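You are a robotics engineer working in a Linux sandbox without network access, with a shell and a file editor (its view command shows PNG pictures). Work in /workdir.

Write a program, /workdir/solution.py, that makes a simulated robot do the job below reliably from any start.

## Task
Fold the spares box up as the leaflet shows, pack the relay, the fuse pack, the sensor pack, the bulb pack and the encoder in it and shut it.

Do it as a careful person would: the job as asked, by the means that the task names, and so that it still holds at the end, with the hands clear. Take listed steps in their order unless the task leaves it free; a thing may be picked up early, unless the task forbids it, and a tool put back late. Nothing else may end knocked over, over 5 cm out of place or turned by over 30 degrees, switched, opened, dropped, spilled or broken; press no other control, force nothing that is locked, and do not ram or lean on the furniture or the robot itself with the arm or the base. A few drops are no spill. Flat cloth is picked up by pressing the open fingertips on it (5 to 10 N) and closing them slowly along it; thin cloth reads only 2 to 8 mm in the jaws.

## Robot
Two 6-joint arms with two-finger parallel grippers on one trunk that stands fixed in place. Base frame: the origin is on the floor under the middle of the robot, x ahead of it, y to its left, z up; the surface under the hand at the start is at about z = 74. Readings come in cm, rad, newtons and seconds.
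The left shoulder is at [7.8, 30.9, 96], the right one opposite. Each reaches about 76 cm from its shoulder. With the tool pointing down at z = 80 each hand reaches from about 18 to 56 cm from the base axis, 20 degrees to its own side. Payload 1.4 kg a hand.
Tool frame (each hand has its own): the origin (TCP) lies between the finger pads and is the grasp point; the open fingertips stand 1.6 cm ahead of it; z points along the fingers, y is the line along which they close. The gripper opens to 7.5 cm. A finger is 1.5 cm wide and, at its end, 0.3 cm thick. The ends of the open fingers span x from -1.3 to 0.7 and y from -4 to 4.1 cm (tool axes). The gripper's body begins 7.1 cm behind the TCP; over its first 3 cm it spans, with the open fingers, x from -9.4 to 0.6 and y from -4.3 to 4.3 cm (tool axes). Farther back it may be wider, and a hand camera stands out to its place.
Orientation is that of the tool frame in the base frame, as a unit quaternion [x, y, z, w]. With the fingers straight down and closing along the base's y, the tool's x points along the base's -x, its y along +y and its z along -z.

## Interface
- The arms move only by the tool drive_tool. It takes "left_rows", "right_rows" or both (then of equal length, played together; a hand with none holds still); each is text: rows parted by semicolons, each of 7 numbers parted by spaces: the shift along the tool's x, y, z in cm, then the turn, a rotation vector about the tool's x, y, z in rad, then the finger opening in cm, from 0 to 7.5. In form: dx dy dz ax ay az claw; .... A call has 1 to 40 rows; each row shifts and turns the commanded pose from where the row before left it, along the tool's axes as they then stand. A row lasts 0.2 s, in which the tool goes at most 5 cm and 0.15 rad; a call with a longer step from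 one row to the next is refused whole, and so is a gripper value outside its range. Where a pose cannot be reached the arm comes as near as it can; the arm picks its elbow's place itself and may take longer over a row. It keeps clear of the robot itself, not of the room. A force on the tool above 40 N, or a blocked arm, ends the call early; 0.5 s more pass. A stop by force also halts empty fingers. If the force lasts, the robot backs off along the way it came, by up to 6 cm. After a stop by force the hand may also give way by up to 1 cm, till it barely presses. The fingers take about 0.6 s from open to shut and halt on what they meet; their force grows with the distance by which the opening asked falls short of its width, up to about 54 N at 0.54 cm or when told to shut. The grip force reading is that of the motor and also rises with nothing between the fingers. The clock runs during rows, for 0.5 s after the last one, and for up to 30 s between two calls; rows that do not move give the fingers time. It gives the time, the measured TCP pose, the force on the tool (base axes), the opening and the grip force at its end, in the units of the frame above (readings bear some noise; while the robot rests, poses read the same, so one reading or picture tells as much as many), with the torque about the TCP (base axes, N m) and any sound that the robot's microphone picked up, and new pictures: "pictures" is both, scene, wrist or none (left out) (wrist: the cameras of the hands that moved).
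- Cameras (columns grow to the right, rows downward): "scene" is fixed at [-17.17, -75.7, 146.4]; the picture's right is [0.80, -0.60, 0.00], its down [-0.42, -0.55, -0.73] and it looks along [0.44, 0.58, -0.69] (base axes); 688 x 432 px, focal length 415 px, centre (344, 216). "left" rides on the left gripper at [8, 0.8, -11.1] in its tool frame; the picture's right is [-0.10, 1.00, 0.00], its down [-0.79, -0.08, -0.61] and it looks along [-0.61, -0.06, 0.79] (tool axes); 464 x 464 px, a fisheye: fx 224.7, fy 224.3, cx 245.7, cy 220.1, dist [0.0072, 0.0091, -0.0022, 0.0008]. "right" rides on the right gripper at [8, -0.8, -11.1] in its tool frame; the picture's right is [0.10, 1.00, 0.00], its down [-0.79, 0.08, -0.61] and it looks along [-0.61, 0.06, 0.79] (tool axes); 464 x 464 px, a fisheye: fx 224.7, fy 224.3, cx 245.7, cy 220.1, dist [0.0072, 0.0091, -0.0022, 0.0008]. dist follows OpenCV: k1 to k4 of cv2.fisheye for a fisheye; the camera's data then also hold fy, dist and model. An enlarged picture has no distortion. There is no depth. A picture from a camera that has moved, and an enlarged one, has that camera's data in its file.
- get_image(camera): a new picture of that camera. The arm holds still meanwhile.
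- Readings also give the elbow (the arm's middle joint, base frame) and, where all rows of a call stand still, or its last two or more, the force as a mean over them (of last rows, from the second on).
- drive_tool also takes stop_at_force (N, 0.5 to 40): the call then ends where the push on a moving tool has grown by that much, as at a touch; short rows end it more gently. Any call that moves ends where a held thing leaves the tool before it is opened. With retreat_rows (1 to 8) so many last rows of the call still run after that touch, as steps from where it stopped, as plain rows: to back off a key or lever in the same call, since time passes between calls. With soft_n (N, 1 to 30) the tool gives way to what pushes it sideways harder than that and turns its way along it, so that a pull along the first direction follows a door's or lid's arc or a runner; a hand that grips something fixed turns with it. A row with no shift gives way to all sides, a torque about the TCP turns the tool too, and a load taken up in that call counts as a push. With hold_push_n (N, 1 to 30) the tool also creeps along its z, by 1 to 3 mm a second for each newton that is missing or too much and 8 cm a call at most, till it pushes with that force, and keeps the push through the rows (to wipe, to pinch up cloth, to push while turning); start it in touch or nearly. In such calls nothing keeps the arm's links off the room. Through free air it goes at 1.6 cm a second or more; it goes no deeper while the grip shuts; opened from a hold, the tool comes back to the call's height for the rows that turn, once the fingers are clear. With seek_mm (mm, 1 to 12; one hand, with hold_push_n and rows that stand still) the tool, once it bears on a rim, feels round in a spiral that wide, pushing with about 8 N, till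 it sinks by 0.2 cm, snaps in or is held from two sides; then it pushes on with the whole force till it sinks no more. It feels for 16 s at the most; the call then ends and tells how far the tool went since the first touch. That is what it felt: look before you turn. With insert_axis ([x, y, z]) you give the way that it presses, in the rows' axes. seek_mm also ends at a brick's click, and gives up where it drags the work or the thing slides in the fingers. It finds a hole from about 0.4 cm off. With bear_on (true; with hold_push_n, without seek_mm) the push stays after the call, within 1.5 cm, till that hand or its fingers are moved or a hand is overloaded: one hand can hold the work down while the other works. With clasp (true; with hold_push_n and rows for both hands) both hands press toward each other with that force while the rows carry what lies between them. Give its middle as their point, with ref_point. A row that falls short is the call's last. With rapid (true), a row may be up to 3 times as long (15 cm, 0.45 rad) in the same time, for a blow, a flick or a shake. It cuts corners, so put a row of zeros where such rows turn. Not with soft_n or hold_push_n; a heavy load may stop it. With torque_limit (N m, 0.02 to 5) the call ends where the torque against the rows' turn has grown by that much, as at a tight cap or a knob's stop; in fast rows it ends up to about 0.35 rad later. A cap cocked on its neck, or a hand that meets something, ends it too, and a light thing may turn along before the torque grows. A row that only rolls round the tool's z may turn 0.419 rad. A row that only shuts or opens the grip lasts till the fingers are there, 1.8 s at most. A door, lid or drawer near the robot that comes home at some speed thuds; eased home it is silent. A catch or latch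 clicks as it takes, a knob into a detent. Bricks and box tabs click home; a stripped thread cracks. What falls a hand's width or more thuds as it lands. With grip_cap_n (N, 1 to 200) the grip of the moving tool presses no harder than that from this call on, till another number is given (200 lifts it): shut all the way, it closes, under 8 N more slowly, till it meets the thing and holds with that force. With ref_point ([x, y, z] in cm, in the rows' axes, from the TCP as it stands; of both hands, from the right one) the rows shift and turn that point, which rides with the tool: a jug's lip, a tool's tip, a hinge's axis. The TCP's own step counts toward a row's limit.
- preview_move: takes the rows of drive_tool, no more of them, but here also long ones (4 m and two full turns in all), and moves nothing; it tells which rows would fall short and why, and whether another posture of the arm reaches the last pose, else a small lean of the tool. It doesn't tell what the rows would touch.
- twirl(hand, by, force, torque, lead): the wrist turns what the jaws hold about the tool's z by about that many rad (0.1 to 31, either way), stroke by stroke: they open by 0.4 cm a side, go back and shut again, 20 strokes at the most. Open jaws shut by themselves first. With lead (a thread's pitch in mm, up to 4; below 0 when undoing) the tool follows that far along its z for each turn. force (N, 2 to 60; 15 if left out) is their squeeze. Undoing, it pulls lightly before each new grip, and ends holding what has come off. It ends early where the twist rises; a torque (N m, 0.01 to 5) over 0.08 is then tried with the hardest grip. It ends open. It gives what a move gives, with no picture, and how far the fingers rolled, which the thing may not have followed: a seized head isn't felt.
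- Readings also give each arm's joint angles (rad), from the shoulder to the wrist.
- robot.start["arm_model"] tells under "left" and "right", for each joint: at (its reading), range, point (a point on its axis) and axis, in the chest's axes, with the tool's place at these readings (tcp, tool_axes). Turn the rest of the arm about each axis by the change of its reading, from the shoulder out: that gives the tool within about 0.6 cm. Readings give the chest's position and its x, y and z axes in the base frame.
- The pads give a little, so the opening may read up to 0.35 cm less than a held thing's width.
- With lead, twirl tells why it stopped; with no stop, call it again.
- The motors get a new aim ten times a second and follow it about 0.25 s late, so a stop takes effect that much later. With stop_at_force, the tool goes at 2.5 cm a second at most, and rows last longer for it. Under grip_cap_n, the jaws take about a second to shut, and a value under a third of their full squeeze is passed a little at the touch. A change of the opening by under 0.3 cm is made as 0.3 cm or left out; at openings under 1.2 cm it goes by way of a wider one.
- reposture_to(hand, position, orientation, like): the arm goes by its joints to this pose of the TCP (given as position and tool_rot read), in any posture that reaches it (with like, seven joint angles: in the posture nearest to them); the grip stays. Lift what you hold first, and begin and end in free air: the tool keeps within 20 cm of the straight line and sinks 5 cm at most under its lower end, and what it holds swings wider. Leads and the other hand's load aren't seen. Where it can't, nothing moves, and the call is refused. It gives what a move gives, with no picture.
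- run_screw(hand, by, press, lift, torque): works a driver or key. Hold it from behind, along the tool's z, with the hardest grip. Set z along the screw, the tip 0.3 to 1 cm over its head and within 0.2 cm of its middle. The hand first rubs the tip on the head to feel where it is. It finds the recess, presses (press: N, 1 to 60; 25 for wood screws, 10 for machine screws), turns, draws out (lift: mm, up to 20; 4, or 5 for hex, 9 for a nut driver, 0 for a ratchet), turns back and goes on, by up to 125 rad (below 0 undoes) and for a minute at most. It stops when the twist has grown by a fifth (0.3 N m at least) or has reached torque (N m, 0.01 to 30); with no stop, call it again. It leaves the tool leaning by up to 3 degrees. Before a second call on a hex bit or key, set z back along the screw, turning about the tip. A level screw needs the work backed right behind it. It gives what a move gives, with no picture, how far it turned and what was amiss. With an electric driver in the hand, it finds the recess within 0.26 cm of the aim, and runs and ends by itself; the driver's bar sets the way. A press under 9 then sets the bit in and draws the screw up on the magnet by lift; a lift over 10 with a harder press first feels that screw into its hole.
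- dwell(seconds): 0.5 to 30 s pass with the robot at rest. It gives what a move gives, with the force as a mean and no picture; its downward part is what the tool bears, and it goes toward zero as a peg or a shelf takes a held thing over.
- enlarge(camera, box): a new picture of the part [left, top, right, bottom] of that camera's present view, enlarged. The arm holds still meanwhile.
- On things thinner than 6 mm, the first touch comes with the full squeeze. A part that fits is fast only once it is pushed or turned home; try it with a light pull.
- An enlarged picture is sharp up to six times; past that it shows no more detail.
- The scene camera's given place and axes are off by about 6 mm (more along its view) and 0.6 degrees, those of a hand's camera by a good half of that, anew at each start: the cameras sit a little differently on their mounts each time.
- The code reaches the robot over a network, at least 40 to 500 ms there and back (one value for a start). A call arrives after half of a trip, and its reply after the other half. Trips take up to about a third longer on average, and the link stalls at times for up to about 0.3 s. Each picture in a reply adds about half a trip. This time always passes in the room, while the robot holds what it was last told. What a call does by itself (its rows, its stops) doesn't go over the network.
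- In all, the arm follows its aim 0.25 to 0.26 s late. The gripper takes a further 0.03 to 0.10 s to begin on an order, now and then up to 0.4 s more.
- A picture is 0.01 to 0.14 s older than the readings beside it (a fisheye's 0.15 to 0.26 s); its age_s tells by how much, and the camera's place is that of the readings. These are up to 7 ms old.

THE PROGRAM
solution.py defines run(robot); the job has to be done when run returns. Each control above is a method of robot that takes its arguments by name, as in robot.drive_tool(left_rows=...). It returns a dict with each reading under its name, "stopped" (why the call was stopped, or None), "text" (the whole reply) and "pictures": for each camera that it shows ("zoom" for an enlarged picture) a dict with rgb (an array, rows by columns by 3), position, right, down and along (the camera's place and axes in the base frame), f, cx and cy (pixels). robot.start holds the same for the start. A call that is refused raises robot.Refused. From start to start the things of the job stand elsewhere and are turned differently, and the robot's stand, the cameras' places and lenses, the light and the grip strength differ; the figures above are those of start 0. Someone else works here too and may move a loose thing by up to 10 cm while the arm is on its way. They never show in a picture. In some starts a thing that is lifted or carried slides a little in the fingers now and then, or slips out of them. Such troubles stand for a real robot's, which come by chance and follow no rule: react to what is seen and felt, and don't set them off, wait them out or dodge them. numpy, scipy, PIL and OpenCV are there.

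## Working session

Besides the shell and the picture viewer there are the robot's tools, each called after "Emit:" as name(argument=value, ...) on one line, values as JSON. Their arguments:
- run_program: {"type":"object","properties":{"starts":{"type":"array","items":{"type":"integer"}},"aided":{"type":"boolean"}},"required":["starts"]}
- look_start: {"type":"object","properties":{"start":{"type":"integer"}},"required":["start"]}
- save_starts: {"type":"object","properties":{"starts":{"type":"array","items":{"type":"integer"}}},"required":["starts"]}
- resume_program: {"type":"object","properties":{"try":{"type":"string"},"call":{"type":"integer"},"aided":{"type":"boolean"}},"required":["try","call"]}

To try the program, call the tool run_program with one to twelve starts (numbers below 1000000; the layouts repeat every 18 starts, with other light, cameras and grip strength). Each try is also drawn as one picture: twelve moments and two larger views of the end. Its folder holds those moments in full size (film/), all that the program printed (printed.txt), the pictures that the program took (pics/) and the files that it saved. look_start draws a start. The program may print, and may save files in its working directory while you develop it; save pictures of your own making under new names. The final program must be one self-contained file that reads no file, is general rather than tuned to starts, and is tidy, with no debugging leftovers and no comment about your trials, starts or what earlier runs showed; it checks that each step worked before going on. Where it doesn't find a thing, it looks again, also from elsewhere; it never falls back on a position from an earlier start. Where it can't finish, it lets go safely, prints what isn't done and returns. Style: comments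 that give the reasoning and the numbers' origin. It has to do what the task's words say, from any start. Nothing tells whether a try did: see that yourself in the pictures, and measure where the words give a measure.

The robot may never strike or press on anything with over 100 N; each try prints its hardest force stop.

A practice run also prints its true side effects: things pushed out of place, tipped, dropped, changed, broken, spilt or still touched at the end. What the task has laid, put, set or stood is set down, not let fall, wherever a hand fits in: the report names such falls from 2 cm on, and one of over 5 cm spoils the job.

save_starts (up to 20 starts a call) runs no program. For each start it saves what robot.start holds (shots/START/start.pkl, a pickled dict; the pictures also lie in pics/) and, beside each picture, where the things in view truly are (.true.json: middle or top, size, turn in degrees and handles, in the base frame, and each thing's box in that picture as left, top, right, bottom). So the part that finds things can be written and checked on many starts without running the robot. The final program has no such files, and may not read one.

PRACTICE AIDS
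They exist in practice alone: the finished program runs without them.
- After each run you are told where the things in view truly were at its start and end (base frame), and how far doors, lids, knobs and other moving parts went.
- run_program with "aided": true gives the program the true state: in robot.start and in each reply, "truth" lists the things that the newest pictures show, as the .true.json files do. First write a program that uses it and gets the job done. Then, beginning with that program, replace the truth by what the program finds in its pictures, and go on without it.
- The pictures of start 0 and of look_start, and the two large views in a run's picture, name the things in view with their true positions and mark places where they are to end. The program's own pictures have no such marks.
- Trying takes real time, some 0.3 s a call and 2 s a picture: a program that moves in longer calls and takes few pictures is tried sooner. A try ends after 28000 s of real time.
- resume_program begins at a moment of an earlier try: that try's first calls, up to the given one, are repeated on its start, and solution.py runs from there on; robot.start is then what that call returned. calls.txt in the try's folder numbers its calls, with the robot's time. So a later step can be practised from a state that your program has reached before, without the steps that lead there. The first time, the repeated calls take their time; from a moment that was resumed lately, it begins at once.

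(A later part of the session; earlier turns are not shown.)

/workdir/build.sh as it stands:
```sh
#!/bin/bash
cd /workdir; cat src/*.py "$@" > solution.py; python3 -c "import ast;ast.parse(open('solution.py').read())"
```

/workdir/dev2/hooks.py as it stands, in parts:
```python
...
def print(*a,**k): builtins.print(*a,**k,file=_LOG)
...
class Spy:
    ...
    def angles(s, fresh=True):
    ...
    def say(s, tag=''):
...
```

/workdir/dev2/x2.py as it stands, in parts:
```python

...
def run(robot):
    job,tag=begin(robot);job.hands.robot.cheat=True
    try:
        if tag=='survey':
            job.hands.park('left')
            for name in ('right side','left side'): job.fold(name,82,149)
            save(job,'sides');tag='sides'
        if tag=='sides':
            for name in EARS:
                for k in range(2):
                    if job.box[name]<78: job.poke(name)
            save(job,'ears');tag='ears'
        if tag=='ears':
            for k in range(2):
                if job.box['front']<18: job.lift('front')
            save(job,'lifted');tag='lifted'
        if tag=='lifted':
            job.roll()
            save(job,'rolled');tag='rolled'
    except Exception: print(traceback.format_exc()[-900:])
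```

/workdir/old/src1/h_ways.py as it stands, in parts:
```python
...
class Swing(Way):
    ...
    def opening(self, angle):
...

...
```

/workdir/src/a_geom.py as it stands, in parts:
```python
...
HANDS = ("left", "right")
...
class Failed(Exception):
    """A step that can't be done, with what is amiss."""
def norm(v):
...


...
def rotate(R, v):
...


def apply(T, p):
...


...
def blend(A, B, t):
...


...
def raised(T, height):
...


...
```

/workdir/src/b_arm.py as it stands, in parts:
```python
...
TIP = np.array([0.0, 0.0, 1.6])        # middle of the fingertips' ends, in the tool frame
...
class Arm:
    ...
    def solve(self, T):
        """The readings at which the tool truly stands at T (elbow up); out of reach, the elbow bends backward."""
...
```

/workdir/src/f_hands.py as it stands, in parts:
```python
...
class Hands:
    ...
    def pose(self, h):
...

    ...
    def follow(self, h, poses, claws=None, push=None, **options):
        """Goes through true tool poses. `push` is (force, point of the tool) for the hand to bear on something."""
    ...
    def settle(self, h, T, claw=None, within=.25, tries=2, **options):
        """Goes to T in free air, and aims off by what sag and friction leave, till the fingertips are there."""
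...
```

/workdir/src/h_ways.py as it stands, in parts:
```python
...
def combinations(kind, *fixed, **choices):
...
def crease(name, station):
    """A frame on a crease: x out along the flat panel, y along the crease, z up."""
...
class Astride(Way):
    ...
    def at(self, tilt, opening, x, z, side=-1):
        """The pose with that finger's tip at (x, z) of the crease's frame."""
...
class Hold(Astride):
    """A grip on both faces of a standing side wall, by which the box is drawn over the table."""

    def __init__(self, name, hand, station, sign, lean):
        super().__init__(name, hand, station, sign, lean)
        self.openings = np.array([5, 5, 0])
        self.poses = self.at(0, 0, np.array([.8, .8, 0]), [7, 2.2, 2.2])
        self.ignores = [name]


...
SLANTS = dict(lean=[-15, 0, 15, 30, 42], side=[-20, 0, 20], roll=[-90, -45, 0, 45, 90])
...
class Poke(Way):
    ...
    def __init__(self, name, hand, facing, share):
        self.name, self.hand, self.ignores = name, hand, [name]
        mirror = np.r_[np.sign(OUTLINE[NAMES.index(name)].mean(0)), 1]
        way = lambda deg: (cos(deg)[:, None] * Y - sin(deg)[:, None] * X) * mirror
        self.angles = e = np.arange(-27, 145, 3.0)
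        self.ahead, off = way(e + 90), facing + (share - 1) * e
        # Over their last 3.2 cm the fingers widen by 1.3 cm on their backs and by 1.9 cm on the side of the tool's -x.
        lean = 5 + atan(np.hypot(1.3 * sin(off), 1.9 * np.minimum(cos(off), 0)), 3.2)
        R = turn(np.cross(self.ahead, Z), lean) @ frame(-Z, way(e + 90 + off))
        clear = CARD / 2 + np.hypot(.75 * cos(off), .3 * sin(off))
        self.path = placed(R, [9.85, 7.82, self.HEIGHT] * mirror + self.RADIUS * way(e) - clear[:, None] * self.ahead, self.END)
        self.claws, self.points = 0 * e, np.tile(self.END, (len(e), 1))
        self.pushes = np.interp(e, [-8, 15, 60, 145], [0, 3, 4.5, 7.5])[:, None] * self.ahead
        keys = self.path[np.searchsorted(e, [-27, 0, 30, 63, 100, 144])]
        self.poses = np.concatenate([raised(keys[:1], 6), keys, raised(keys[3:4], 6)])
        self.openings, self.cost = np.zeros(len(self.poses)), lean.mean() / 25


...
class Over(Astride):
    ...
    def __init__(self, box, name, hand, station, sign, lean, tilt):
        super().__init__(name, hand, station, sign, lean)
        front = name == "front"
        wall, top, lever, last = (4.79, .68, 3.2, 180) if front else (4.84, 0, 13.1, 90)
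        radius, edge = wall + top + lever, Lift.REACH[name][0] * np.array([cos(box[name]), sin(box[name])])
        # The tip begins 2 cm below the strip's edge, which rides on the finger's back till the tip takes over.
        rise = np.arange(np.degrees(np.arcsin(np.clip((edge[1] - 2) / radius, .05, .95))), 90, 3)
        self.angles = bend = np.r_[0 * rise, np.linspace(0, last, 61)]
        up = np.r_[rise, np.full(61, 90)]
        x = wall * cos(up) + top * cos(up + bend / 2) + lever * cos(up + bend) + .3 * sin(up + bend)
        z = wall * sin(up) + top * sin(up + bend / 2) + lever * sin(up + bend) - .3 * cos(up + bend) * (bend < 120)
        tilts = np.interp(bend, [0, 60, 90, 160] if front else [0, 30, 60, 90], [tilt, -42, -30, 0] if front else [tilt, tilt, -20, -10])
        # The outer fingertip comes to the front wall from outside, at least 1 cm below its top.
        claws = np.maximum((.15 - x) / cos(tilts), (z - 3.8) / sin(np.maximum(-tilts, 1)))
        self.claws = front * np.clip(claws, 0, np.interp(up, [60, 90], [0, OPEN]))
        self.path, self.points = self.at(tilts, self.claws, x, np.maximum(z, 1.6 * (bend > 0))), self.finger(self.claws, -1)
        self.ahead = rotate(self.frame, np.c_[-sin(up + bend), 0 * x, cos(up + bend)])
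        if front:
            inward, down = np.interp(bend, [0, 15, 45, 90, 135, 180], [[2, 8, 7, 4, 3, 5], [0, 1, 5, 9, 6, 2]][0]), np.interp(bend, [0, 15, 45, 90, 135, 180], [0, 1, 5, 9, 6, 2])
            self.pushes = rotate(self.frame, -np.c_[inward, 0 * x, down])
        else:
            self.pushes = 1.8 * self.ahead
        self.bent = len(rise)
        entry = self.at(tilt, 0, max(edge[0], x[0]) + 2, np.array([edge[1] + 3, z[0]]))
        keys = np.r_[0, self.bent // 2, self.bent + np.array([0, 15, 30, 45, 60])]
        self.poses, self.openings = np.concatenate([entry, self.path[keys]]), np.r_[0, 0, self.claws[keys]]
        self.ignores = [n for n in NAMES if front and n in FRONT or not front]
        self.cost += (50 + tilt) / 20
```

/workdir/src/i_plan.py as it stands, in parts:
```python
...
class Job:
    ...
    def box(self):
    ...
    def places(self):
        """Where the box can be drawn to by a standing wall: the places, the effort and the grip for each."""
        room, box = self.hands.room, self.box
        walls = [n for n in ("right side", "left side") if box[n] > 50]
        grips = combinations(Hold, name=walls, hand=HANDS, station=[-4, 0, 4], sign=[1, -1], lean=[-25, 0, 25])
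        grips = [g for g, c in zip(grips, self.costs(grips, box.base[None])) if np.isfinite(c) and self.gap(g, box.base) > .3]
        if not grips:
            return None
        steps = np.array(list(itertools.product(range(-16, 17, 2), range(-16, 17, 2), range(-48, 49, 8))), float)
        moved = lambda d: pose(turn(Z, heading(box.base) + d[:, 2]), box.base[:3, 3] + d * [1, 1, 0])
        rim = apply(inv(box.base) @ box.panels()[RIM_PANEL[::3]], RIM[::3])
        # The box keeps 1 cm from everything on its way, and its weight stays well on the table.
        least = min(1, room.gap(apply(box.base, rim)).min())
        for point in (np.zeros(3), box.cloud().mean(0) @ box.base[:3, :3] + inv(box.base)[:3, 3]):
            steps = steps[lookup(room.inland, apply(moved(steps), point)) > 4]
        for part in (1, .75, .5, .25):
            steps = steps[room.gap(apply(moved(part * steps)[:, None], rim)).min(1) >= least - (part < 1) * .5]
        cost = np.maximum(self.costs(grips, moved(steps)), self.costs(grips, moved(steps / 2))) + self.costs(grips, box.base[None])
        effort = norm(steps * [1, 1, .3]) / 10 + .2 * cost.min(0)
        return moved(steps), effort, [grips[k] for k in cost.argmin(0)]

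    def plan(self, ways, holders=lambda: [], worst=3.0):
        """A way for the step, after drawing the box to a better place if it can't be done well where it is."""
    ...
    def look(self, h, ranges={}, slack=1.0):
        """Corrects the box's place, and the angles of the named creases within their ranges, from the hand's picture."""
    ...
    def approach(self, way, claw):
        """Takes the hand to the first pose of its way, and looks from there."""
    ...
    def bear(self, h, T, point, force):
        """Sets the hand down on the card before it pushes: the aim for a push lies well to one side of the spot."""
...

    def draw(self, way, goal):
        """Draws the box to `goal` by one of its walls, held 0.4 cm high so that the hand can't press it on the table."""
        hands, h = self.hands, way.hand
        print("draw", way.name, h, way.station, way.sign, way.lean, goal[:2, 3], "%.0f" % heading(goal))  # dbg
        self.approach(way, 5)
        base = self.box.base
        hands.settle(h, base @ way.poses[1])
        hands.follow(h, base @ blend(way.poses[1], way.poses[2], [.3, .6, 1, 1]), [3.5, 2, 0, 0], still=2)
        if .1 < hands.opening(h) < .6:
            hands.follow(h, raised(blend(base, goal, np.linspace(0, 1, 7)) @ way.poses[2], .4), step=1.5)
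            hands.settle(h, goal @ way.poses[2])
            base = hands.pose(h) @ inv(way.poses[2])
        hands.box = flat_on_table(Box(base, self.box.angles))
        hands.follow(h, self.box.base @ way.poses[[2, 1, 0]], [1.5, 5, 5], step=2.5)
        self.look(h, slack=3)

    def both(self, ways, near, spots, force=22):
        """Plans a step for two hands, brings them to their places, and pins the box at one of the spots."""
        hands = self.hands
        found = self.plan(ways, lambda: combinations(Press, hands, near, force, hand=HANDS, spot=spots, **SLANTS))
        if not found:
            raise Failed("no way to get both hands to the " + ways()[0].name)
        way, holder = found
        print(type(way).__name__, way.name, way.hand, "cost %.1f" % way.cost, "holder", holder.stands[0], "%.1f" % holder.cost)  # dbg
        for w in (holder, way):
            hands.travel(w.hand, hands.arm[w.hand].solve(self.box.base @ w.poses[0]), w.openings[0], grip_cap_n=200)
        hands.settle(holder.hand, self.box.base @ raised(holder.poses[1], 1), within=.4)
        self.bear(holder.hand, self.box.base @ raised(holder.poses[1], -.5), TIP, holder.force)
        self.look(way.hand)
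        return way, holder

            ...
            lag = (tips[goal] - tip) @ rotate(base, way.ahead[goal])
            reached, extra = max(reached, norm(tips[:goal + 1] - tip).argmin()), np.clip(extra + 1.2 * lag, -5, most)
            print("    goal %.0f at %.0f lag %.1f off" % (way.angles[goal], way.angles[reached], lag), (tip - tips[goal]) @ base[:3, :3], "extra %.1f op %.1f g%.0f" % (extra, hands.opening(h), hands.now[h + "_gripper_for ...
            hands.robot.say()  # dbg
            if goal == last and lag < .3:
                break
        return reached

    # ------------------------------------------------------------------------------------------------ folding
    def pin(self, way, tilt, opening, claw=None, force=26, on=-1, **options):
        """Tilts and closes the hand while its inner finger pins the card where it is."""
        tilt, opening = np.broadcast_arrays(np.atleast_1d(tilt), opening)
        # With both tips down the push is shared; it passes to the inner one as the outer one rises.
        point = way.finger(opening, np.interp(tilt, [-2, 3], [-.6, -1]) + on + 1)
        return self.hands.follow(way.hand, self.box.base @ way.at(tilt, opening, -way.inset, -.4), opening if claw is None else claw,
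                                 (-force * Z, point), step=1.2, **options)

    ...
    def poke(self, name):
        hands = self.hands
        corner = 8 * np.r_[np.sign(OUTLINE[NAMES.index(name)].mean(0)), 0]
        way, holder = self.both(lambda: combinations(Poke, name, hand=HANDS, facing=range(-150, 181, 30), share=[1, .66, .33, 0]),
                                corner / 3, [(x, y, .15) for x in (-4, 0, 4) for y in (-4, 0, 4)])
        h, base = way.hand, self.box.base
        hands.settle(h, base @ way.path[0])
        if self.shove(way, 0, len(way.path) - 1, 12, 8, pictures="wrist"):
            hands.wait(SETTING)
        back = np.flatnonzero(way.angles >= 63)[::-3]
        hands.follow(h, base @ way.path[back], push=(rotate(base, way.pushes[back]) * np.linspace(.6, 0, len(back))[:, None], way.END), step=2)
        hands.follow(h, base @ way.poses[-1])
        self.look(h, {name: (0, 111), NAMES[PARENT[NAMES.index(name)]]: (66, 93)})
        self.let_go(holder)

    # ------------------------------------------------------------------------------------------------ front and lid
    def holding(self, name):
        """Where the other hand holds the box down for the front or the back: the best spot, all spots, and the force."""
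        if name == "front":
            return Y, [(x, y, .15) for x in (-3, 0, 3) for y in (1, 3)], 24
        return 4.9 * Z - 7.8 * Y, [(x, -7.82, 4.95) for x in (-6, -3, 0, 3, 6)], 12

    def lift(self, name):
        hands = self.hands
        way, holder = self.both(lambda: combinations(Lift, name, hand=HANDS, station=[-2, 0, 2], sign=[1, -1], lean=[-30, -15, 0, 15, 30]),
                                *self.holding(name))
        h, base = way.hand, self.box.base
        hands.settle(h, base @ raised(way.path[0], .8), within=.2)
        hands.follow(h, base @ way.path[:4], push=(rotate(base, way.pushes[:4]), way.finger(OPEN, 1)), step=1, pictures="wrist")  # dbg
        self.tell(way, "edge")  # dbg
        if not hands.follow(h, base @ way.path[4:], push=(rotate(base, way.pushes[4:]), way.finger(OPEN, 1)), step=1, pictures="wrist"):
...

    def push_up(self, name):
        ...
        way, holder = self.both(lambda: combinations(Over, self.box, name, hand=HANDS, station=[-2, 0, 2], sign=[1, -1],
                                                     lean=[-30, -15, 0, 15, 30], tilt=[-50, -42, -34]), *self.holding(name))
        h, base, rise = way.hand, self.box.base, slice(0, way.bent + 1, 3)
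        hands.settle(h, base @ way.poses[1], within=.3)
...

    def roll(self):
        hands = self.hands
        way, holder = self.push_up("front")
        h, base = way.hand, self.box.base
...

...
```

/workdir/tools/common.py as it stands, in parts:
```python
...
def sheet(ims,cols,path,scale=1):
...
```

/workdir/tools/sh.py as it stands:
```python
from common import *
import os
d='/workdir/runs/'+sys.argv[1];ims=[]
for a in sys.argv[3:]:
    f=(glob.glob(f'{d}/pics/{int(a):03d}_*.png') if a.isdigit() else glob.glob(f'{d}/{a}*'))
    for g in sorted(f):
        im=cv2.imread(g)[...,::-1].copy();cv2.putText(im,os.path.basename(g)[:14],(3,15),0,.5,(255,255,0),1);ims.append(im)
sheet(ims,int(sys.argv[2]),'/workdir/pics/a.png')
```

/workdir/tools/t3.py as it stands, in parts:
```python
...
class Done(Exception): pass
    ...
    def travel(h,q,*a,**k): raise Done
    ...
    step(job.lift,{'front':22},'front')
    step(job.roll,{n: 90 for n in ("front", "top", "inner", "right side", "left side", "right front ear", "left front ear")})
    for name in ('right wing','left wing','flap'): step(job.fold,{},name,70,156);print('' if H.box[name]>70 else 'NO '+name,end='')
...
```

```bash
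cd /workdir; cat runs/037_start17/log.txt | cut -c1-260
```

```text
restored /workdir/runs/036_start17/ck_124_sides.pkl 0.000
Poke left back ear right cost 0.7 holder [ 0.   -4.    0.15] 1.3
  look[130 315s] r ok d [ 0.34 -0.11 -0.03] 0.1 at [ 35.1 -11.8] 154 true (36.4, -11.7, 74.1, 154.0, 0) Rside=83/82 Lside=84/84 Lfe=-1/-1 Lbe=-1/-1 cpu0.2
    goal 9 at 9 lag -1.2 off [ 1.18 -0.2  -0.68] extra -1.4 op 0.0 g45  T[133 319s]  (36.4, -11.7, 74.1, 154.0, 0) Lbe=26 Rside=82 Lside=87
    goal 45 at 45 lag -1.5 off [ 1.54 -0.55 -0.61] extra -3.2 op 0.0 g45  T[134 321s]  (36.4, -11.7, 74.1, 154.0, 0) Lbe=62 Rside=82 Lside=85
    goal 81 at 81 lag -0.3 off [ 0.92 -0.13 -0.46] extra -3.5 op 0.0 g45  T[135 322s]  (36.4, -11.7, 74.1, 154.0, 0) Lbe=80 Rside=82 Lside=83
    goal 117 at 117 lag -1.0 off [-0.36 -1.    0.23] extra -4.8 op 0.0 g45  T[136 324s]  (36.4, -11.7, 74.1, 154.0, 0) Lbe=125 Lside=77 Rside=82 Lfe=-1
    goal 144 at 144 lag -0.5 off [-0.27 -0.47 -0.2 ] extra -5.0 op 0.0 g45  T[137 326s]  (36.4, -11.7, 74.1, 154.0, 0) Lbe=146 Lside=77 Rside=82 Lfe=-1
  look[141 341s] r ok d [-0.13 -0.01  0.01] -0.2 at [ 35.3 -11.8] 154 true (36.4, -11.7, 74.1, 154.0, 0) Rside=83/82 Lside=78/76 Lfe=-2/-1 Lbe=88/88 cpu2.3
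draw right side right 0 1 0 [43.27 -5.81] 178
  look[145 366s] r ok d [ 0.11 -0.27 -0.05] -0.0 at [ 35.3 -11.5] 154 true (36.4, -11.7, 74.1, 154.0, 0) Rside=84/82 Lside=77/76 Lfe=-2/-1? Lbe=88/88 cpu0.2
  look[154 377s] r ok d [ 0.22 -0.19 -0.06] -0.5 at [43.1 -5.7] 177 true (44.2, -5.6, 74.1, 178.0, 0) Rside=84/82 Lside=77/76 Lfe=-3/-1? Lbe=88/88 cpu0.2
Poke right back ear right cost 1.0 holder [4.   0.   0.15] 1.3
  look[160 396s] r ok d [ 0.02 -0.11 -0.03] 0.2 at [43.1 -5.6] 178 true (44.2, -5.7, 74.1, 178.0, 0) Rside=81/82 Lside=78/76 Lfe=-3/-1? Lbe=89/88? cpu0.1
    goal 9 at 9 lag -0.5 off [-0.45 -0.1  -0.14] extra -0.6 op 0.0 g44  T[163 401s]  (44.2, -5.7, 74.1, 178.0, 0) Rbe=12 Rside=82 Lside=76
    goal 45 at 45 lag -1.2 off [-0.89 -0.81  0.12] extra -2.0 op 0.0 g44  T[164 402s]  (44.2, -5.7, 74.1, 178.0, 0) Rbe=65 Rside=83 Lbe=88
    goal 81 at 81 lag -0.8 off [ 0.02 -0.81 -0.26] extra -3.0 op 0.0 g44  T[165 404s]  (44.2, -5.7, 74.1, 178.0, 0) Rbe=97 Rside=83 Lbe=88
    goal 117 at 117 lag -1.6 off [ 0.94 -1.29 -0.21] extra -4.8 op 0.0 g44  T[166 405s]  (44.2, -5.7, 74.1, 178.0, 0) Rbe=142 Rside=78 Lbe=88 Lside=76
    goal 144 at 144 lag -1.5 off [ 1.31 -0.68 -0.47] extra -5.0 op 0.0 g44  T[167 407s]  (44.2, -5.7, 74.1, 178.0, 0) Rbe=167 Rside=78 Lside=76 Lbe=88
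  look[171 422s] r ok d [-0.17  0.17  0.03] -0.2 at [43.3 -5.8] 177 true (44.2, -5.7, 74.1, 178.0, 0) Rside=75/76 Rbe=99/100 Lside=78/76 Lfe=-3/-1? Lbe=88/88? cpu2.4
draw right side left -4 -1 0 [35.29 -5.76] -151
  look[175 444s] l ok d [0.06 0.05 0.14] 0.4 at [43.2 -5.8] 178 true (44.2, -5.7, 74.1, 178.0, 0) front=1/0 back=1/0 Rside=76/76 Rbe=100/100 Lside=77/76 Lfe=-3/-1? Lbe=88/88 cpu0.2
  look[185 457s] l ok d [-0.41 -0.6  -0.  ] 0.2 at [35.7 -5.1] -151 true (36.5, -5.3, 74.2, -150.0, 0) front=1/0 back=1/-0 Rside=78/83 Rbe=100/100 Lside=77/76 Lfe=-3/-1? Lbe=88/88 Lwing=-1/0? cpu0.1
Poke left front ear left cost 1.0 holder [0.   4.   0.15] 0.9
  look[193 476s] l ok d [0.42 0.2  0.01] 0.0 at [35.4 -5.4] -151 true (36.5, -5.3, 74.1, -150.0, 0) front=1/0 back=1/0 Rside=78/82 Rbe=100/100 Lside=77/76 Lfe=-1/-1 Lbe=88/88 Lwing=-1/0? cpu0.2
    goal 9 at 9 lag -1.2 off [ 1.23 -0.41 -0.48] extra -1.4 op 0.0 g46  T[197 480s]  (36.5, -5.3, 74.1, -150.0, 0) Lfe=24 Lbe=88 Rbe=100 Lside=83 Rside=82
    goal 45 at 45 lag -0.4 off [ 0.47  0.06 -0.39] extra -1.8 op 0.0 g46  T[198 482s]  (36.5, -5.3, 74.1, -150.0, 0) Lfe=48 Lbe=88 Rbe=100 Lside=83 Rside=82
    goal 81 at 81 lag -1.0 off [-0.04  1.02 -0.01] extra -3.0 op 0.0 g46  T[199 484s]  (36.5, -5.3, 74.1, -150.0, 0) Lfe=92 Lbe=88 Rbe=100 Lside=81 Rside=82
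    goal 117 at 117 lag -1.8 off [-0.69  1.68  0.35] extra -5.0 op 0.0 g46  T[200 486s]  (36.5, -5.3, 74.1, -150.0, 0) Lfe=130 Lside=80 Lbe=88 Rbe=100 Rside=82
    goal 144 at 144 lag -1.2 off [-0.72  0.99  0.56] extra -5.0 op 0.0 g46  T[201 488s]  (36.5, -5.3, 74.1, -150.0, 0) Lfe=146 Lside=78 Lbe=88 Rbe=100 Rside=82
  look[205 503s] l ok d [-0.33 -0.02 -0.05] 0.2 at [35.7 -5.3] -150 true (36.5, -5.3, 74.1, -150.0, 0) front=1/0 back=1/0 Rside=80/82 Rbe=101/100 Rwing=1/0? Lside=81/77 Lfe=49/88 Lbe=88/88 Lwing=-1/0? cpu2.2
draw right side right 0 1 0 [39.72 -1.26] 162
  look[209 525s] r ok d [ 0.08 -0.2   0.05] -0.1 at [35.5 -5.1] -151 true (36.5, -5.3, 74.1, -150.0, 0) front=2/0 back=1/0 Rside=83/82 Rbe=100/100 Rwing=1/0? Lside=78/77? Lfe=87/88 Lbe=88/88 Lwing=-1/0? cpu0.2
  look[217 536s] r ok d [ 0.25  0.05 -0.1 ] -0.4 at [39.5 -1.1] 162 true (40.5, -1.2, 74.2, 162.0, 0) front=1/0 Rside=83/83 Rbe=100/100 Rwing=1/0? Lside=78/77? Lfe=88/88 Lbe=88/88 Lwing=-1/0? cpu0.2
draw right side right 0 1 0 [41.52 -1.14] 162
  look[226 561s] r ok d [ 0.24 -0.1  -0.11] -0.3 at [41.3 -1.1] 161 true (42.4, -1.1, 74.2, 161.0, 0) Rside=84/83 Rbe=100/100 Lside=79/77 Lfe=88/88 Lbe=88/88 Lwing=-1/0? cpu0.2
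Poke right front ear left cost 0.9 holder [4.   0.   0.15] 1.0
  look[232 575s] l ok d [-0.09  0.07  0.06] -0.0 at [41.4 -1.2] 161 true (42.4, -1.1, 74.1, 161.0, 0) Rside=84/82 Rbe=100/100 Lside=79/77 Lfe=89/88 Lbe=89/88 Lwing=-1/0? cpu0.1
    goal 9 at 9 lag -1.2 off [-1.3  -0.33  1.36] extra -1.5 op 0.0 g46  T[236 580s]  (42.4, -1.1, 74.1, 161.0, 0) Rfe=21 Rside=84 Rbe=100 Lbe=88 Lside=77
    goal 45 at 45 lag -0.6 off [-0.9  -0.08  1.22] extra -2.2 op 0.0 g46  T[237 582s]  (42.4, -1.1, 74.1, 161.0, 0) Rfe=52 Rside=87 Rbe=100 Lbe=88 Lside=77
    goal 81 at 81 lag -0.5 off [-0.33  0.48  1.49] extra -2.8 op 0.0 g46  T[238 583s]  (42.4, -1.1, 74.1, 161.0, 0) Rfe=89 Rside=84 Rbe=100 Lfe=88 Lbe=88
    goal 117 at 117 lag -1.3 off [1.   0.89 1.36] extra -4.3 op 0.0 g46  T[239 585s]  (42.4, -1.1, 74.1, 161.0, 0) Rfe=132 Rside=76 Rbe=100 Lbe=88 Lside=77
    goal 144 at 144 lag -1.1 off [1.32 0.05 1.39] extra -5.0 op 0.0 g46  T[240 586s]  (42.4, -1.1, 74.1, 161.0, 0) Rfe=152 Rside=73 Rbe=100 Lbe=88 Lside=77 Lfe=88
  look[244 602s] l ok d [-0.32 -0.23  0.09] 0.8 at [41.7 -1.1] 162 true (42.4, -1.1, 74.1, 161.0, 0) front=1/0 Rside=72/73 Rfe=91/91 Rbe=100/100 Lside=79/77 Lfe=89/88? Lbe=89/88 cpu1.8
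CK 245 ears 606s
Lift front left cost 0.0 holder [0.   1.   0.15] 0.4
  look[250 615s] l ok d [0.32 0.3  0.  ] -0.7 at [41.3 -1.3] 161 true (42.4, -1.1, 74.1, 161.0, 0) front=2/0? Rside=73/73 Rfe=91/91 Rbe=100/100 Rwing=1/0? Lside=79/77 Lfe=89/88 Lbe=89/88 cpu0.1
     edge: in [ 2.35 -0.05  0.97] out [ 9.76 -0.15 -0.22] tilt -9.1 op 7.51 g3 F [3 6 2]  T[254 621s]  (42.3, -1.1, 74.1, 161.0, 0) Rfe=91 Lbe=88 Rbe=100 Lside=77 Rside=73
     lifted: in [-0.9   0.06  7.86] out [ 6.54 -0.06  6.9 ] tilt -7.3 op 7.51 g3 F [2 7 0]  T[255 624s]  (42.3, -1.1, 74.1, 161.0, 0) inner=13 top=14 front=33 Rfe=91 Lbe=88 Rbe=100 Lside=77 Rside=73
  look[258 631s] l ok d [-0.11 -0.22  0.06] 0.4 at [41.5 -1.1] 161 true (42.3, -1.1, 74.1, 161.0, 0) front=14/12 top=-1/-1 back=1/0 Rside=74/73 Rfe=92/91? Rbe=100/100 Rwing=1/0? Lside=80/77 Lfe=89/88 Lbe=89/88 cpu0.9
Lift front left cost 0.0 holder [3.   3.   0.15] 0.5
  look[264 643s] l ok d [0.12 0.36 0.  ] -0.3 at [41.3 -1.4] 161 true (42.3, -1.1, 74.1, 161.0, 0) front=13/12 top=-1/-1 back=1/0 Rside=74/73 Rfe=92/91 Rbe=100/100 Rwing=1/0? Lside=80/77 Lfe=89/88? Lbe=89/88 cpu0.2
     edge: in [1.99 0.15 1.09] out [ 9.38  0.19 -0.21] tilt -9.9 op 7.51 g2 F [-2  6  1]  T[268 649s]  (42.3, -1.1, 74.1, 161.0, 0) top=-1 inner=-1 front=12 Rbe=100 Rside=73 Rfe=91 Lfe=88 Lbe=88
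     lifted: in [-2.52  0.23  7.69] out [4.84 0.23 6.39] tilt -10.0 op 7.47 g1 F [ 0  4 -2]  T[269 652s]  (42.3, -1.1, 74.1, 161.0, 0) inner=7 top=8 Rbe=100 front=51 Rfe=91 Rside=73 Lfe=88 Lbe=88
  look[272 659s] l ok d [-0.03 -0.21 -0.01] 0.2 at [41.4 -1.2] 161 true (42.3, -1.2, 74.1, 161.0, 0) front=28/25 top=-1/1 inner=-1/1 back=1/0 Rside=74/73 Rfe=92/91 Rbe=100/100 Rwing=2/0? Lside=79/77 Lfe=89/88? Lbe=89/88 cpu0.9
CK 273 lifted 662s
Over front left cost 0.4 holder [0.   1.   0.15] 0.4
  look[278 672s] l ok d [ 0.12  0.19 -0.05] 0.0 at [41.2 -1.4] 161 true (42.3, -1.1, 74.1, 161.0, 0) front=26/25? back=2/0 Rside=73/73 Rfe=92/91 Rbe=100/100 Rwing=2/0? Lside=78/77 Lfe=89/88? Lbe=89/88 cpu0.2
     up: in [0.75 0.25 8.06] out [5.81 0.33 3.34] tilt -43.0 op 6.92 g0 F [ 7  2 -2]  T[282 678s]  (42.3, -1.2, 74.1, 161.0, 0) inner=4 top=5 front=84 Rfe=91 Rbe=100 Rside=73 Lbe=88 Lside=77 Lfe=88
    goal 21 at 21 lag -1.1 off [ 0.54  0.97 -0.68] extra -1.4 op 7.3 g0  T[283 680s]  (42.3, -1.2, 74.1, 161.0, 0) top=12 inner=10 front=96 Rfe=114 Rbe=100 Rside=72 Lbe=88 Lside=76 Lfe=124
    goal 42 at 42 lag -1.0 off [ 0.47  0.67 -0.71] extra -2.5 op 6.4 g0  T[284 681s]  (42.3, -1.2, 74.1, 161.0, 0) top=14 inner=11 front=103 Rfe=145 Rbe=100 Rside=71 Lbe=88 Lside=71 Lfe=145
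    goal 63 at 63 lag -0.5 off [ 0.53  0.18 -0.46] extra -3.1 op 5.1 g0  T[285 682s]  (42.3, -1.2, 74.1, 161.0, 0) top=22 inner=12 front=104 Rfe=148 Rbe=100 Rside=70 Lbe=88 Lside=70 Lfe=148
    goal 84 at 84 lag -0.9 off [ 0.51  0.38 -0.82] extra -4.2 op 4.6 g0  T[286 684s]  (42.3, -1.2, 74.1, 161.0, 0) top=53 front=106 inner=12 Rfe=149 Rbe=100 Rside=67 Lbe=88 Lside=67 Lfe=149
    goal 105 at 105 lag 0.1 off [ 0.53  0.65 -0.1 ] extra -4.1 op 4.3 g0  T[287 685s]  (42.3, -1.2, 74.1, 161.0, 0) top=63 inner=10 front=108 Rfe=157 Rbe=100 Rside=65 Lbe=88 Lside=65 Lfe=157
    goal 126 at 114 lag 1.2 off [0.53 1.23 0.63] extra -2.6 op 3.7 g0  T[288 687s]  (42.3, -1.2, 74.1, 161.0, 0) top=74 inner=9 front=111 Rfe=160 Rbe=100 Rside=60 Lbe=88 Lside=60 Lfe=160
    goal 135 at 120 lag 1.4 off [0.47 1.27 0.68] extra -0.9 op 3.3 g5  T[289 688s]  (42.3, -1.2, 74.1, 161.0, 0) top=80 inner=9 front=113 Rfe=163 Rbe=100 Rside=57 Lbe=88 Lside=57 Lfe=163
    goal 141 at 120 lag 1.5 off [0.56 1.34 0.65] extra 0.8 op 3.1 g6  T[290 689s]  (42.3, -1.2, 74.1, 161.0, 0) top=85 front=114 inner=9 Rfe=165 Rbe=100 Rside=55 Lbe=88 Lside=55 Lfe=165
    goal 141 at 123 lag 1.4 off [0.46 1.24 0.62] extra 2.4 op 3.1 g5  T[291 690s]  (42.3, -1.2, 74.1, 161.0, 0) top=85 front=114 inner=9 Rfe=165 Rbe=100 Rside=55 Lbe=88 Lside=55 Lfe=165
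   [292] STOP stopped in row 1 (left hand): the held thing left the tool; the commanded pose is now the measured one
     free: in [-5.17  0.66  9.84] out [-0.26  0.68  8.87] tilt -11.3 op 5.00 g0 F [-6  3 -2]  T[294 695s]  (42.2, -1.4, 74.1, 162.0, 0) inner=2 top=48 Rfe=100 front=67 Rbe=100 Rside=66 Lbe=88 Lside=68
  look[296 698s] l BAD d [0. 0. 0.] -0.0 at [41.2 -1.4] 161 true (42.2, -1.4, 74.2, 162.0, 0) front=90/66 top=90/48 inner=90/2 back=2/0? Rside=90/66 Rfe=90/99 Rbe=100/100 Rwing=2/0? Lside=90/68 Lfe=90/98 Lbe=89/88 cpu0.2
CK 296 rolled 698s
```

View /workdir/runs/037_start17/film.png

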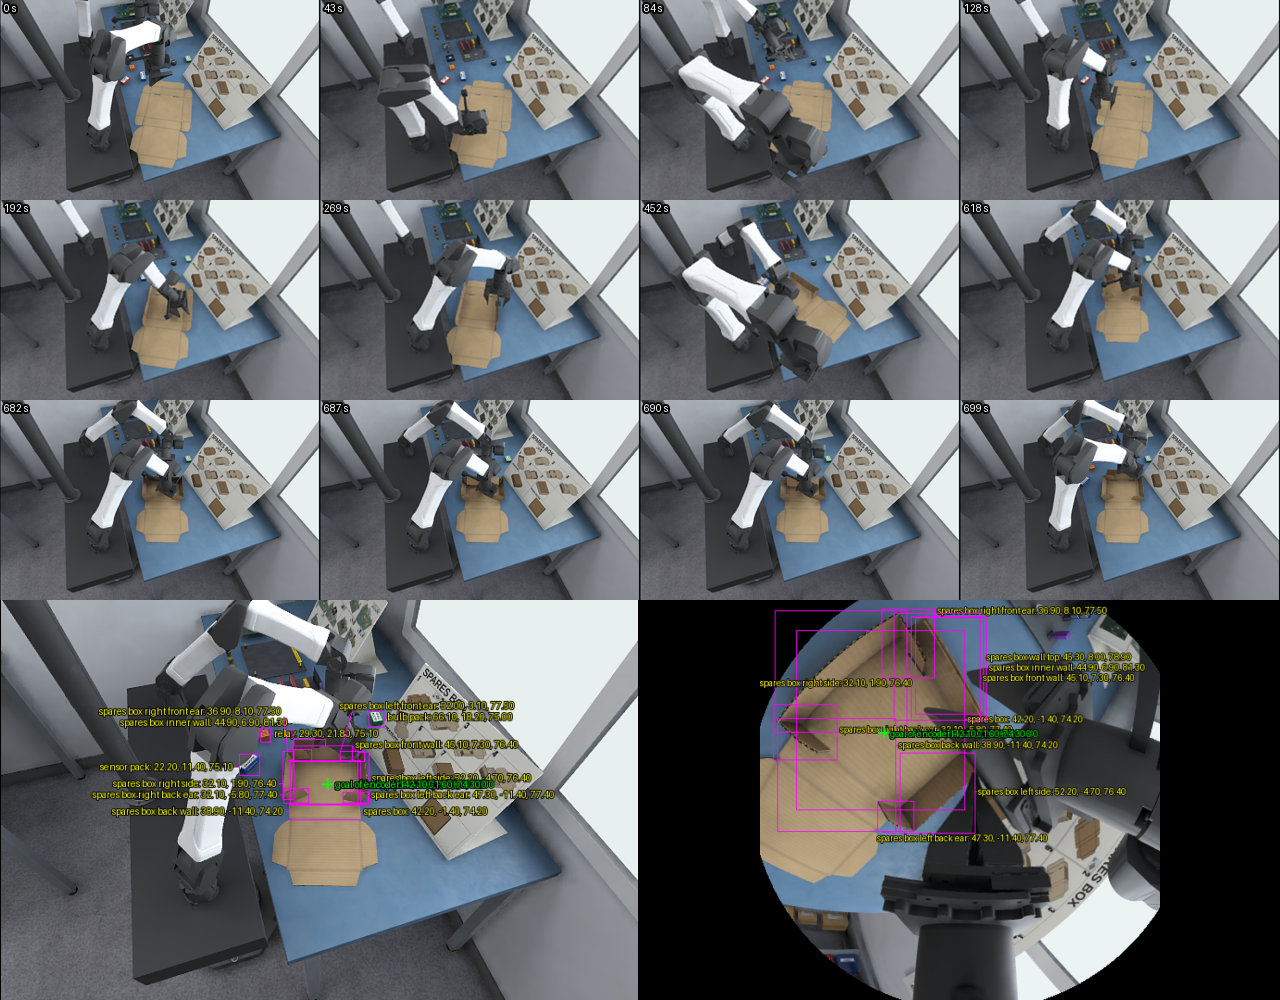

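```bash
cd /workdir; sed -n '1,3p;122,127p' runs/037_start17/calls.txt | cut -c1-150; tail -2 runs/037_start17/calls.txt | cut -c1-150; ls runs/037_start17/pics | grep png | tail -32 | tr '\n' ' '
```

```text
1 1.4 s reposture_to
2 3.3 s drive_tool
3 4.5 s reposture_to
122 294.1 s drive_tool
123 296.2 s drive_tool
124 297.1 s drive_tool
125 302.9 s drive_tool
126 306.9 s drive_tool
127 309.6 s drive_tool
295 697.5 s drive_tool
296 698.4 s drive_tool
300_left.png 303_left.png 309_left.png 313_left.png 314_left.png 318_left.png 324_left.png 328_left.png 328_scene.png 329_left.png 329_scene.png 330_left.png 330_scene.png 331_left.png 331_scene.png 332_left.png 332_scene.png 333_left.png 333_scene.png 334_left.png 334_scene.png 335_left.png 335_scene.png 336_left.png 336_scene.png 337_left.png 337_scene.png 338_left.png 338_scene.png 340_left.png 340_scene.png 342_left.png 
```

```bash
cd /workdir/tools; python3 sh.py 037_start17 3 328_left 2>/dev/null; python3 - <<'E'
from common import *
d='/workdir/runs/037_start17/pics/'
sheet([cv2.imread(d+f'{n}_left.png')[...,::-1] for n in (328,329,330,332,334,338)],3,'/workdir/pics/a.png')
E
```

```text
(no output)
```

View /workdir/pics/a.png

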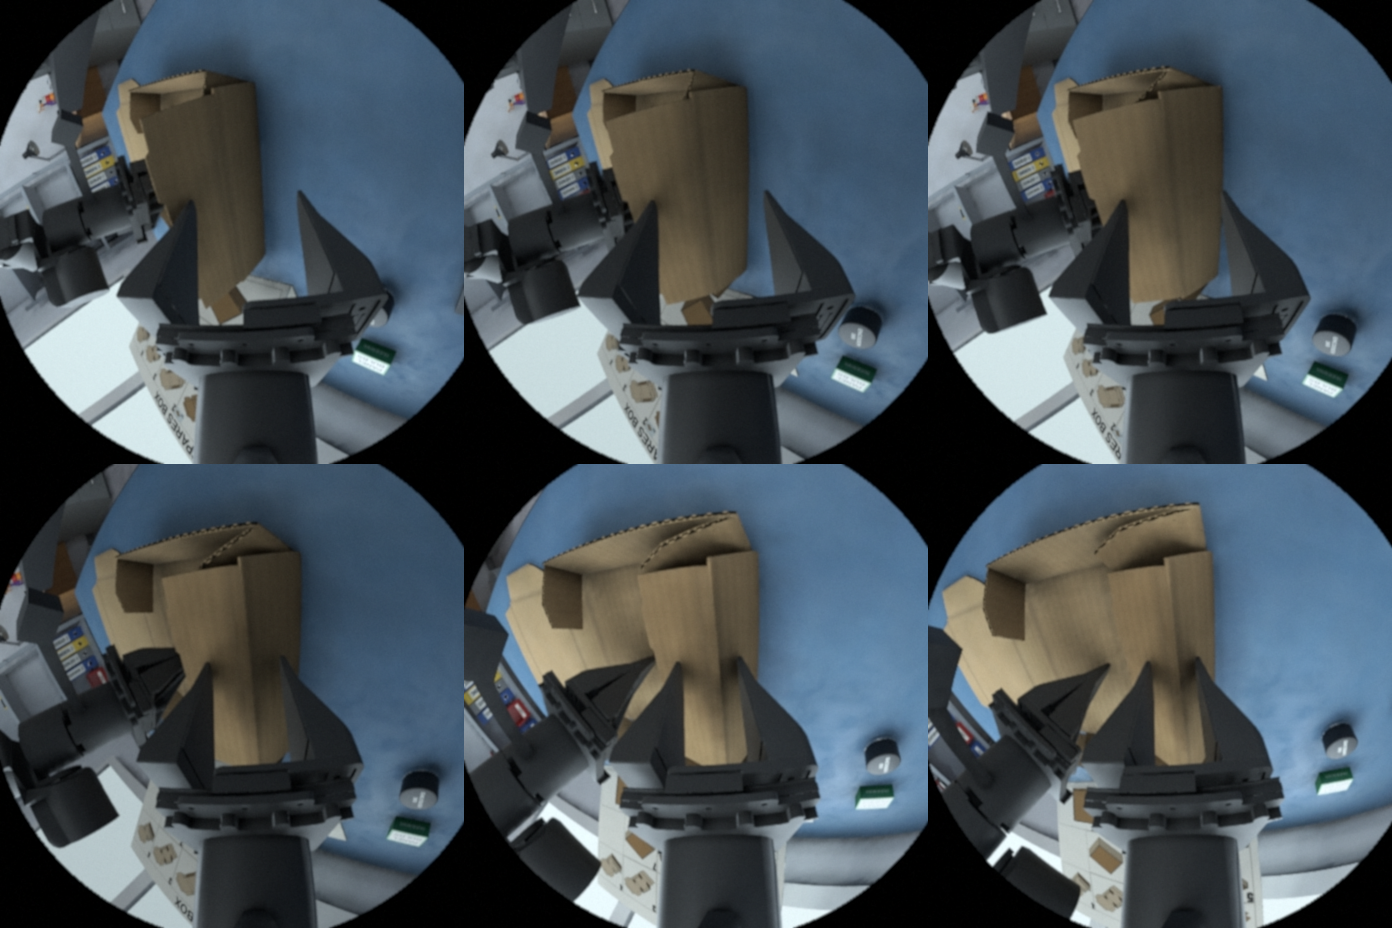

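```bash
cd /workdir; python3 - <<'E'
import re
p='src/h_ways.py';s=open(p).read()
s=s.replace('''    """A grip on both faces of a standing side wall, by which the box is drawn over the table."""

    def __init__(self, name, hand, station, sign, lean):
        super().__init__(name, hand, station, sign, lean)
        self.openings = np.array([5, 5, 0])
        self.poses = self.at(0, 0, np.array([.8, .8, 0]), [7, 2.2, 2.2])
        self.ignores = [name]
''','''    """A grip on both faces of a standing side wall: to draw the box over the table, or to hold it down with that wall upright."""

    def __init__(self, name, hand, station, sign, lean, force=0.0):
        super().__init__(name, hand, station, sign, lean)
        self.openings, self.force = np.array([5, 5, 0]), force
        self.poses = self.at(0, 0, np.array([.8, .8, 0]), [7, 2.2, 2.2])
        self.ignores, self.stands = [name], apply(self.frame, [[-1, 0, 0]]) * (force > 0)
''')
s=s.replace("e = np.arange(-27, 145, 3.0)","e = np.arange(-27, 142, 3.0)").replace("[-27, 0, 30, 63, 100, 144]","[-27, 0, 30, 63, 100, 141]")
s=s.replace("np.interp(e, [-8, 15, 60, 145], [0, 3, 4.5, 7.5])","np.interp(e, [-8, 15, 141], [0, 1, 2.5])")
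s=s.replace('''            inward, down = np.interp(bend, [0, 15, 45, 90, 135, 180], [[2, 8, 7, 4, 3, 5], [0, 1, 5, 9, 6, 2]][0]), np.interp(bend, [0, 15, 45, 90, 135, 180], [0, 1, 5, 9, 6, 2])
''','''            inward, down = (np.interp(bend, [0, 15, 45, 90, 135, 180], f) for f in ([1.5, 4, 3.5, 0, -3, -4], [0, 1, 3, 5, 4, 1]))
''')
open(p,'w').write(s)
p='src/i_plan.py';s=open(p).read()
a=s.index("    def both(self");b=s.index("    # ------------------------------------------------------------------------------------------------ folding")
s=s[:a]+'''    def pins(self, near, spots, force=22):
        return combinations(Press, self.hands, near, force, hand=HANDS, spot=spots, **SLANTS)

    def both(self, ways, holders):
        """Plans a step for two hands, brings them to their places, and holds the box down with one of them."""
        hands = self.hands
        found = self.plan(ways, holders)
        if not found:
            raise Failed("no way to get both hands to the " + ways()[0].name)
        way, holder = found
        print(type(way).__name__, way.name, way.hand, "cost %.1f" % way.cost, "holder", holder.stands[0], "%.1f" % holder.cost)  # dbg
        for w in (holder, way):
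            hands.travel(w.hand, hands.arm[w.hand].solve(self.box.base @ w.poses[0]), w.openings[0], grip_cap_n=200)
        if isinstance(holder, Hold):
            self.grasp(holder)
            self.bear(holder.hand, self.box.base @ holder.poses[2], TIP, holder.force)
        else:
            hands.settle(holder.hand, self.box.base @ raised(holder.poses[1], 1), within=.4)
            self.bear(holder.hand, self.box.base @ raised(holder.poses[1], -.5), TIP, holder.force)
        self.look(way.hand, slack=1.5)
        return way, holder

    def let_go(self, holder):
        self.hands.follow(holder.hand, self.box.base @ holder.poses[::-1], holder.openings[::-1], step=3)

    def shove(self, way, first, last, stride, most, **options):
        """Pushes along the way's path against a crease. The arm yields by about 1 cm for every 2 N, so it goes by
        strides, and after each the push is corrected by what the fingertip is off. Returns how far the tip has got."""
        hands, h, base = self.hands, way.hand, self.box.base
        tips = apply(base @ way.path, way.points)
        goal, reached, forward, aside = first, first, 0.0, np.zeros(3)
        for _ in range(3 * (last - first) // stride + 4):
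            part = np.r_[goal + 3:min(reached + stride, last):3, max(goal, min(reached + stride, last))]
            goal, ahead = part[-1], rotate(base, way.ahead[part])
            push = rotate(base, way.pushes[part]) + forward * ahead + aside
            if hands.follow(h, base @ way.path[part], way.claws[part], (push, way.points[part]), step=1.5, **options):
                return None
            tip = apply(hands.pose(h), way.points[goal])
            reached = max(reached, norm(tips[:goal + 1] - tip).argmin())
            lag, off = (tips[goal] - tip) @ ahead[-1], tips[reached] - tip
            off -= off @ ahead[-1] * ahead[-1]
            forward, aside = np.clip(forward + 1.2 * lag, -5, most), np.clip(aside + off, -4, 4)
            print("    goal %.0f at %.0f lag %.1f off" % (way.angles[goal], way.angles[reached], lag), (tip - tips[goal]) @ base[:3, :3], "fw %.1f op %.1f g%.0f" % (forward, hands.opening(h), hands.now[h + "_gripper_force"]), end="")  # dbg
            hands.robot.say()  # dbg
            if goal == last and lag < .3:
                break
        return reached

'''+s[b:]
s=s.replace('''    def draw(self, way, goal):''','''    def grasp(self, way):
        """Comes down astride a wall and shuts on it. Tells whether the card is between the fingers."""
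        self.hands.settle(way.hand, self.box.base @ way.poses[1])
        self.hands.follow(way.hand, self.box.base @ blend(way.poses[1], way.poses[2], [.3, .6, 1, 1]), [3.5, 2, 0, 0], still=2)
        return .1 < self.hands.opening(way.hand) < .6

    def draw(self, way, goal):''')
s=s.replace('''        hands.settle(h, base @ way.poses[1])
        hands.follow(h, base @ blend(way.poses[1], way.poses[2], [.3, .6, 1, 1]), [3.5, 2, 0, 0], still=2)
        if .1 < hands.opening(h) < .6:
''','''        if self.grasp(way):
''')
s=s.replace('''corner / 3, [(x, y, .15) for x in (-4, 0, 4) for y in (-4, 0, 4)])''','''lambda: self.pins(corner / 3, [(x, y, .15) for x in (-4, 0, 4) for y in (-4, 0, 4)]))''')
a=s.index("    def holding(self");b=s.index("    def lift(self")
s=s[:a]+'''    def holders(self, name):
        """Where the other hand holds the box down while the front or the back goes up."""
        if name == "front":
            return self.pins(Y, [(x, y, .15) for x in (-3, 0, 3) for y in (1, 3)], 24)
        return self.pins(4.9 * Z - 7.8 * Y, [(x, -7.82, 4.95) for x in (-6, -3, 0, 3, 6)], 12)

    def grips(self, force=0.0, walls=("right side", "left side")):
        return combinations(Hold, name=[n for n in walls if self.box[n] > 50], hand=HANDS, station=[-3, 0, 3], sign=[1, -1],
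                            lean=[-25, 0, 25], force=[force])

'''+s[b:]
s=s.replace('''                                *self.holding(name))''','''                                lambda: self.holders(name))''')
s=s.replace('''tilt=[-50, -42, -34]), *self.holding(name))''','''tilt=[-50, -42, -34]),
                                lambda: self.grips(18) if name == "front" else self.holders(name))''')
s=s.replace('''        walls = [n for n in ("right side", "left side") if box[n] > 50]
        grips = combinations(Hold, name=walls, hand=HANDS, station=[-4, 0, 4], sign=[1, -1], lean=[-25, 0, 25])
''','''        grips = self.grips()
''')
s=s.replace('''    def roll(self):
        hands = self.hands
''','''    def straighten(self, name):
        """A crease's friction holds a wall anywhere within some 7 degrees; after a pinch it stands at the upper end."""
        found = self.plan(lambda: self.grips(walls=[name]))
        if found:
            self.approach(found[0], 5)
            self.grasp(found[0])
            self.let_go(found[0])
            self.look(found[0].hand, {name: (66, 93)}, 2)

    def roll(self):
        hands = self.hands
''')
open(p,'w').write(s)
p='dev2/x2.py';s=open(p).read()
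s=s.replace("            job.roll()","            job.straighten('left side')\n            job.roll()")
open(p,'w').write(s)
E
./build.sh dev2/hooks.py dev2/x2.py; cd tools; sed -i "s/    step(job.roll,/    step(job.straighten,{},'left side');step(job.roll,/" t3.py; timeout 500 python3 t3.py 036_start17 | tail -12
```

```text
Poke left front ear left cost 1.0 holder [0.   4.   0.15] 0.9
     9.8 s
  draw right side right 3 1 0 [6. 2.] -48
Poke right front ear left cost 1.0 holder [4.   4.   0.15] 1.2
     10.0 s
Lift front left cost 0.0 holder [0.   3.   0.15] 0.3
Over front left cost 1.4 holder [-8.65  0.    0.  ] 0.8
Fold right wing right 23 1 15 42 inset 2.88
Fold left wing right 19 -1 0 42 inset 2.88
Fold flap right 0 -1 0 42 inset 2.94
Lift back right cost 0.0 holder [ 0.   -7.82  4.95] 0.6
Over back right cost 0.0 holder [ 0.   -7.82  4.95] 0.9
```

```bash
cd /workdir; sed -i "s/            job.straighten('left side')/            job.straighten('left side');job.straighten('right side');save(job,'straight');tag='straight'\n        if tag=='straight':/" dev2/x2.py; ./build.sh dev2/hooks.py dev2/x2.py
```

```text
(no output)
```

Emit:
resume_program(try="037_start17", call=273, aided=true)

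```text
start 17: the program ran to its end; ended at 734 s after 46 calls; force stops 0; side effects: none; picture: runs/038_start17/film.png
truly, at the start (base frame, cm): spares box middle [39.9, -12.5, 74.1], turned 154.0 degrees; relay middle [29.3, 21.8, 75.1], turned 90.0 degrees; spares box inside top [39.8, -12.7, 74.3], turned 154.0 degrees; fuse pack middle [22.9, 12.3, 74.9], turned 36.0 degrees; sensor pack middle [33.9, 12.2, 75.1], turned 84.0 degrees; bulb pack middle [66.1, 18.2, 75.0], turned -96.0 degrees; encoder middle [55.9, 17.6, 75.2], turned 4.0 degrees; spares box right side middle [29.0, -7.2, 74.1], turned to 0.0 degrees (shut 90.0, open 0.0); processor middle [41.1, 28.2, 76.0], turned -90.0 degrees; processor fan middle [30.1, 31.0, 74.7], turned -90.0 degrees; spares box right front ear middle [33.8, 2.4, 74.1], turned to -0.0 degrees (shut 90.0, open 0.0); spares box right back ear middle [24.4, -16.6, 74.1], turned to 0.0 degrees (shut 90.0, open 0.0); coin cell middle [47.1, 28.2, 76.0], turned -90.0 degrees; spares box front wall middle [44.5, -3.0, 74.1], turned to -0.0 degrees (shut 90.0, open 0.0); spares box back wall middle [35.2, -22.0, 74.1], turned to -0.0 degrees (shut 90.0, open 0.0); spares box wall top middle [45.7, -0.6, 74.1], turned to -0.0 degrees (shut 90.0, open 0.0)
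truly, at the end (base frame, cm): spares box middle [41.9, -1.0, 74.1], turned 160.0 degrees; relay middle [29.3, 21.8, 75.1], turned 90.0 degrees; spares box inside top [41.8, -1.1, 74.3], turned 160.0 degrees; fuse pack middle [20.0, 13.5, 74.9], turned 39.0 degrees; sensor pack middle [22.2, 11.4, 75.1], turned 39.0 degrees; bulb pack middle [66.1, 18.2, 75.0], turned -96.0 degrees; encoder middle [55.9, 17.6, 75.2], turned 4.0 degrees; spares box inner wall middle [44.8, 7.2, 79.3], turned to 59.0 degrees (shut 90.0, open 0.0); spares box right back ear middle [32.5, -5.5, 76.9], turned to 100.0 degrees (shut 90.0, open 0.0); spares box right side middle [32.5, 2.4, 76.5], turned to 82.8 degrees (shut 90.0, open 0.0); spares box wall top middle [45.6, 9.4, 78.3], turned to 52.3 degrees (shut 90.0, open 0.0); spares box right front ear middle [37.9, 8.8, 76.9], turned to 89.5 degrees (shut 90.0, open 0.0); spares box front wall middle [45.1, 8.1, 76.1], turned to 52.1 degrees (shut 90.0, open 0.0); spares box left front ear middle [51.1, 4.1, 76.8], turned to 87.5 degrees (shut 90.0, open 0.0); spares box back wall middle [38.3, -11.0, 74.2], turned to 0.1 degrees (shut 90.0, open 0.0); spares box left side middle [51.2, -4.3, 76.6], turned to 84.1 degrees (shut 90.0, open 0.0)
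truly, parts that move: spares box right side turns from 90 (shut) to 0 (open) degrees: 0 at the start, 0 to 90.9 on the way, 82.8 at the end; spares box right front ear turns from 90 (shut) to 0 (open) degrees: -0 at the start, -0 to 152 on the way, 89.5 at the end; spares box right back ear turns from 90 (shut) to 0 (open) degrees: 0 at the start, 0 to 166.6 on the way, 100 at the end; spares box front wall turns from 90 (shut) to 0 (open) degrees: -0 at the start, -0 to 91.3 on the way, 52.1 at the end; spares box back wall turns from 90 (shut) to 0 (open) degrees: -0 at the start, -0.4 to 0.4 on the way, 0.1 at the end; spares box wall top turns from 90 (shut) to 0 (open) degrees: -0 at the start, -1.2 to 97.8 on the way, 52.3 at the end; spares box left side turns from 90 (shut) to 0 (open) degrees: 83.7 at the start, 75.5 to 90.2 on the way, 84.1 at the end; spares box left back ear turns from 90 (shut) to 0 (open) degrees: -1.2 at the start, -1.2 to 147 on the way, 87.8 at the end
```

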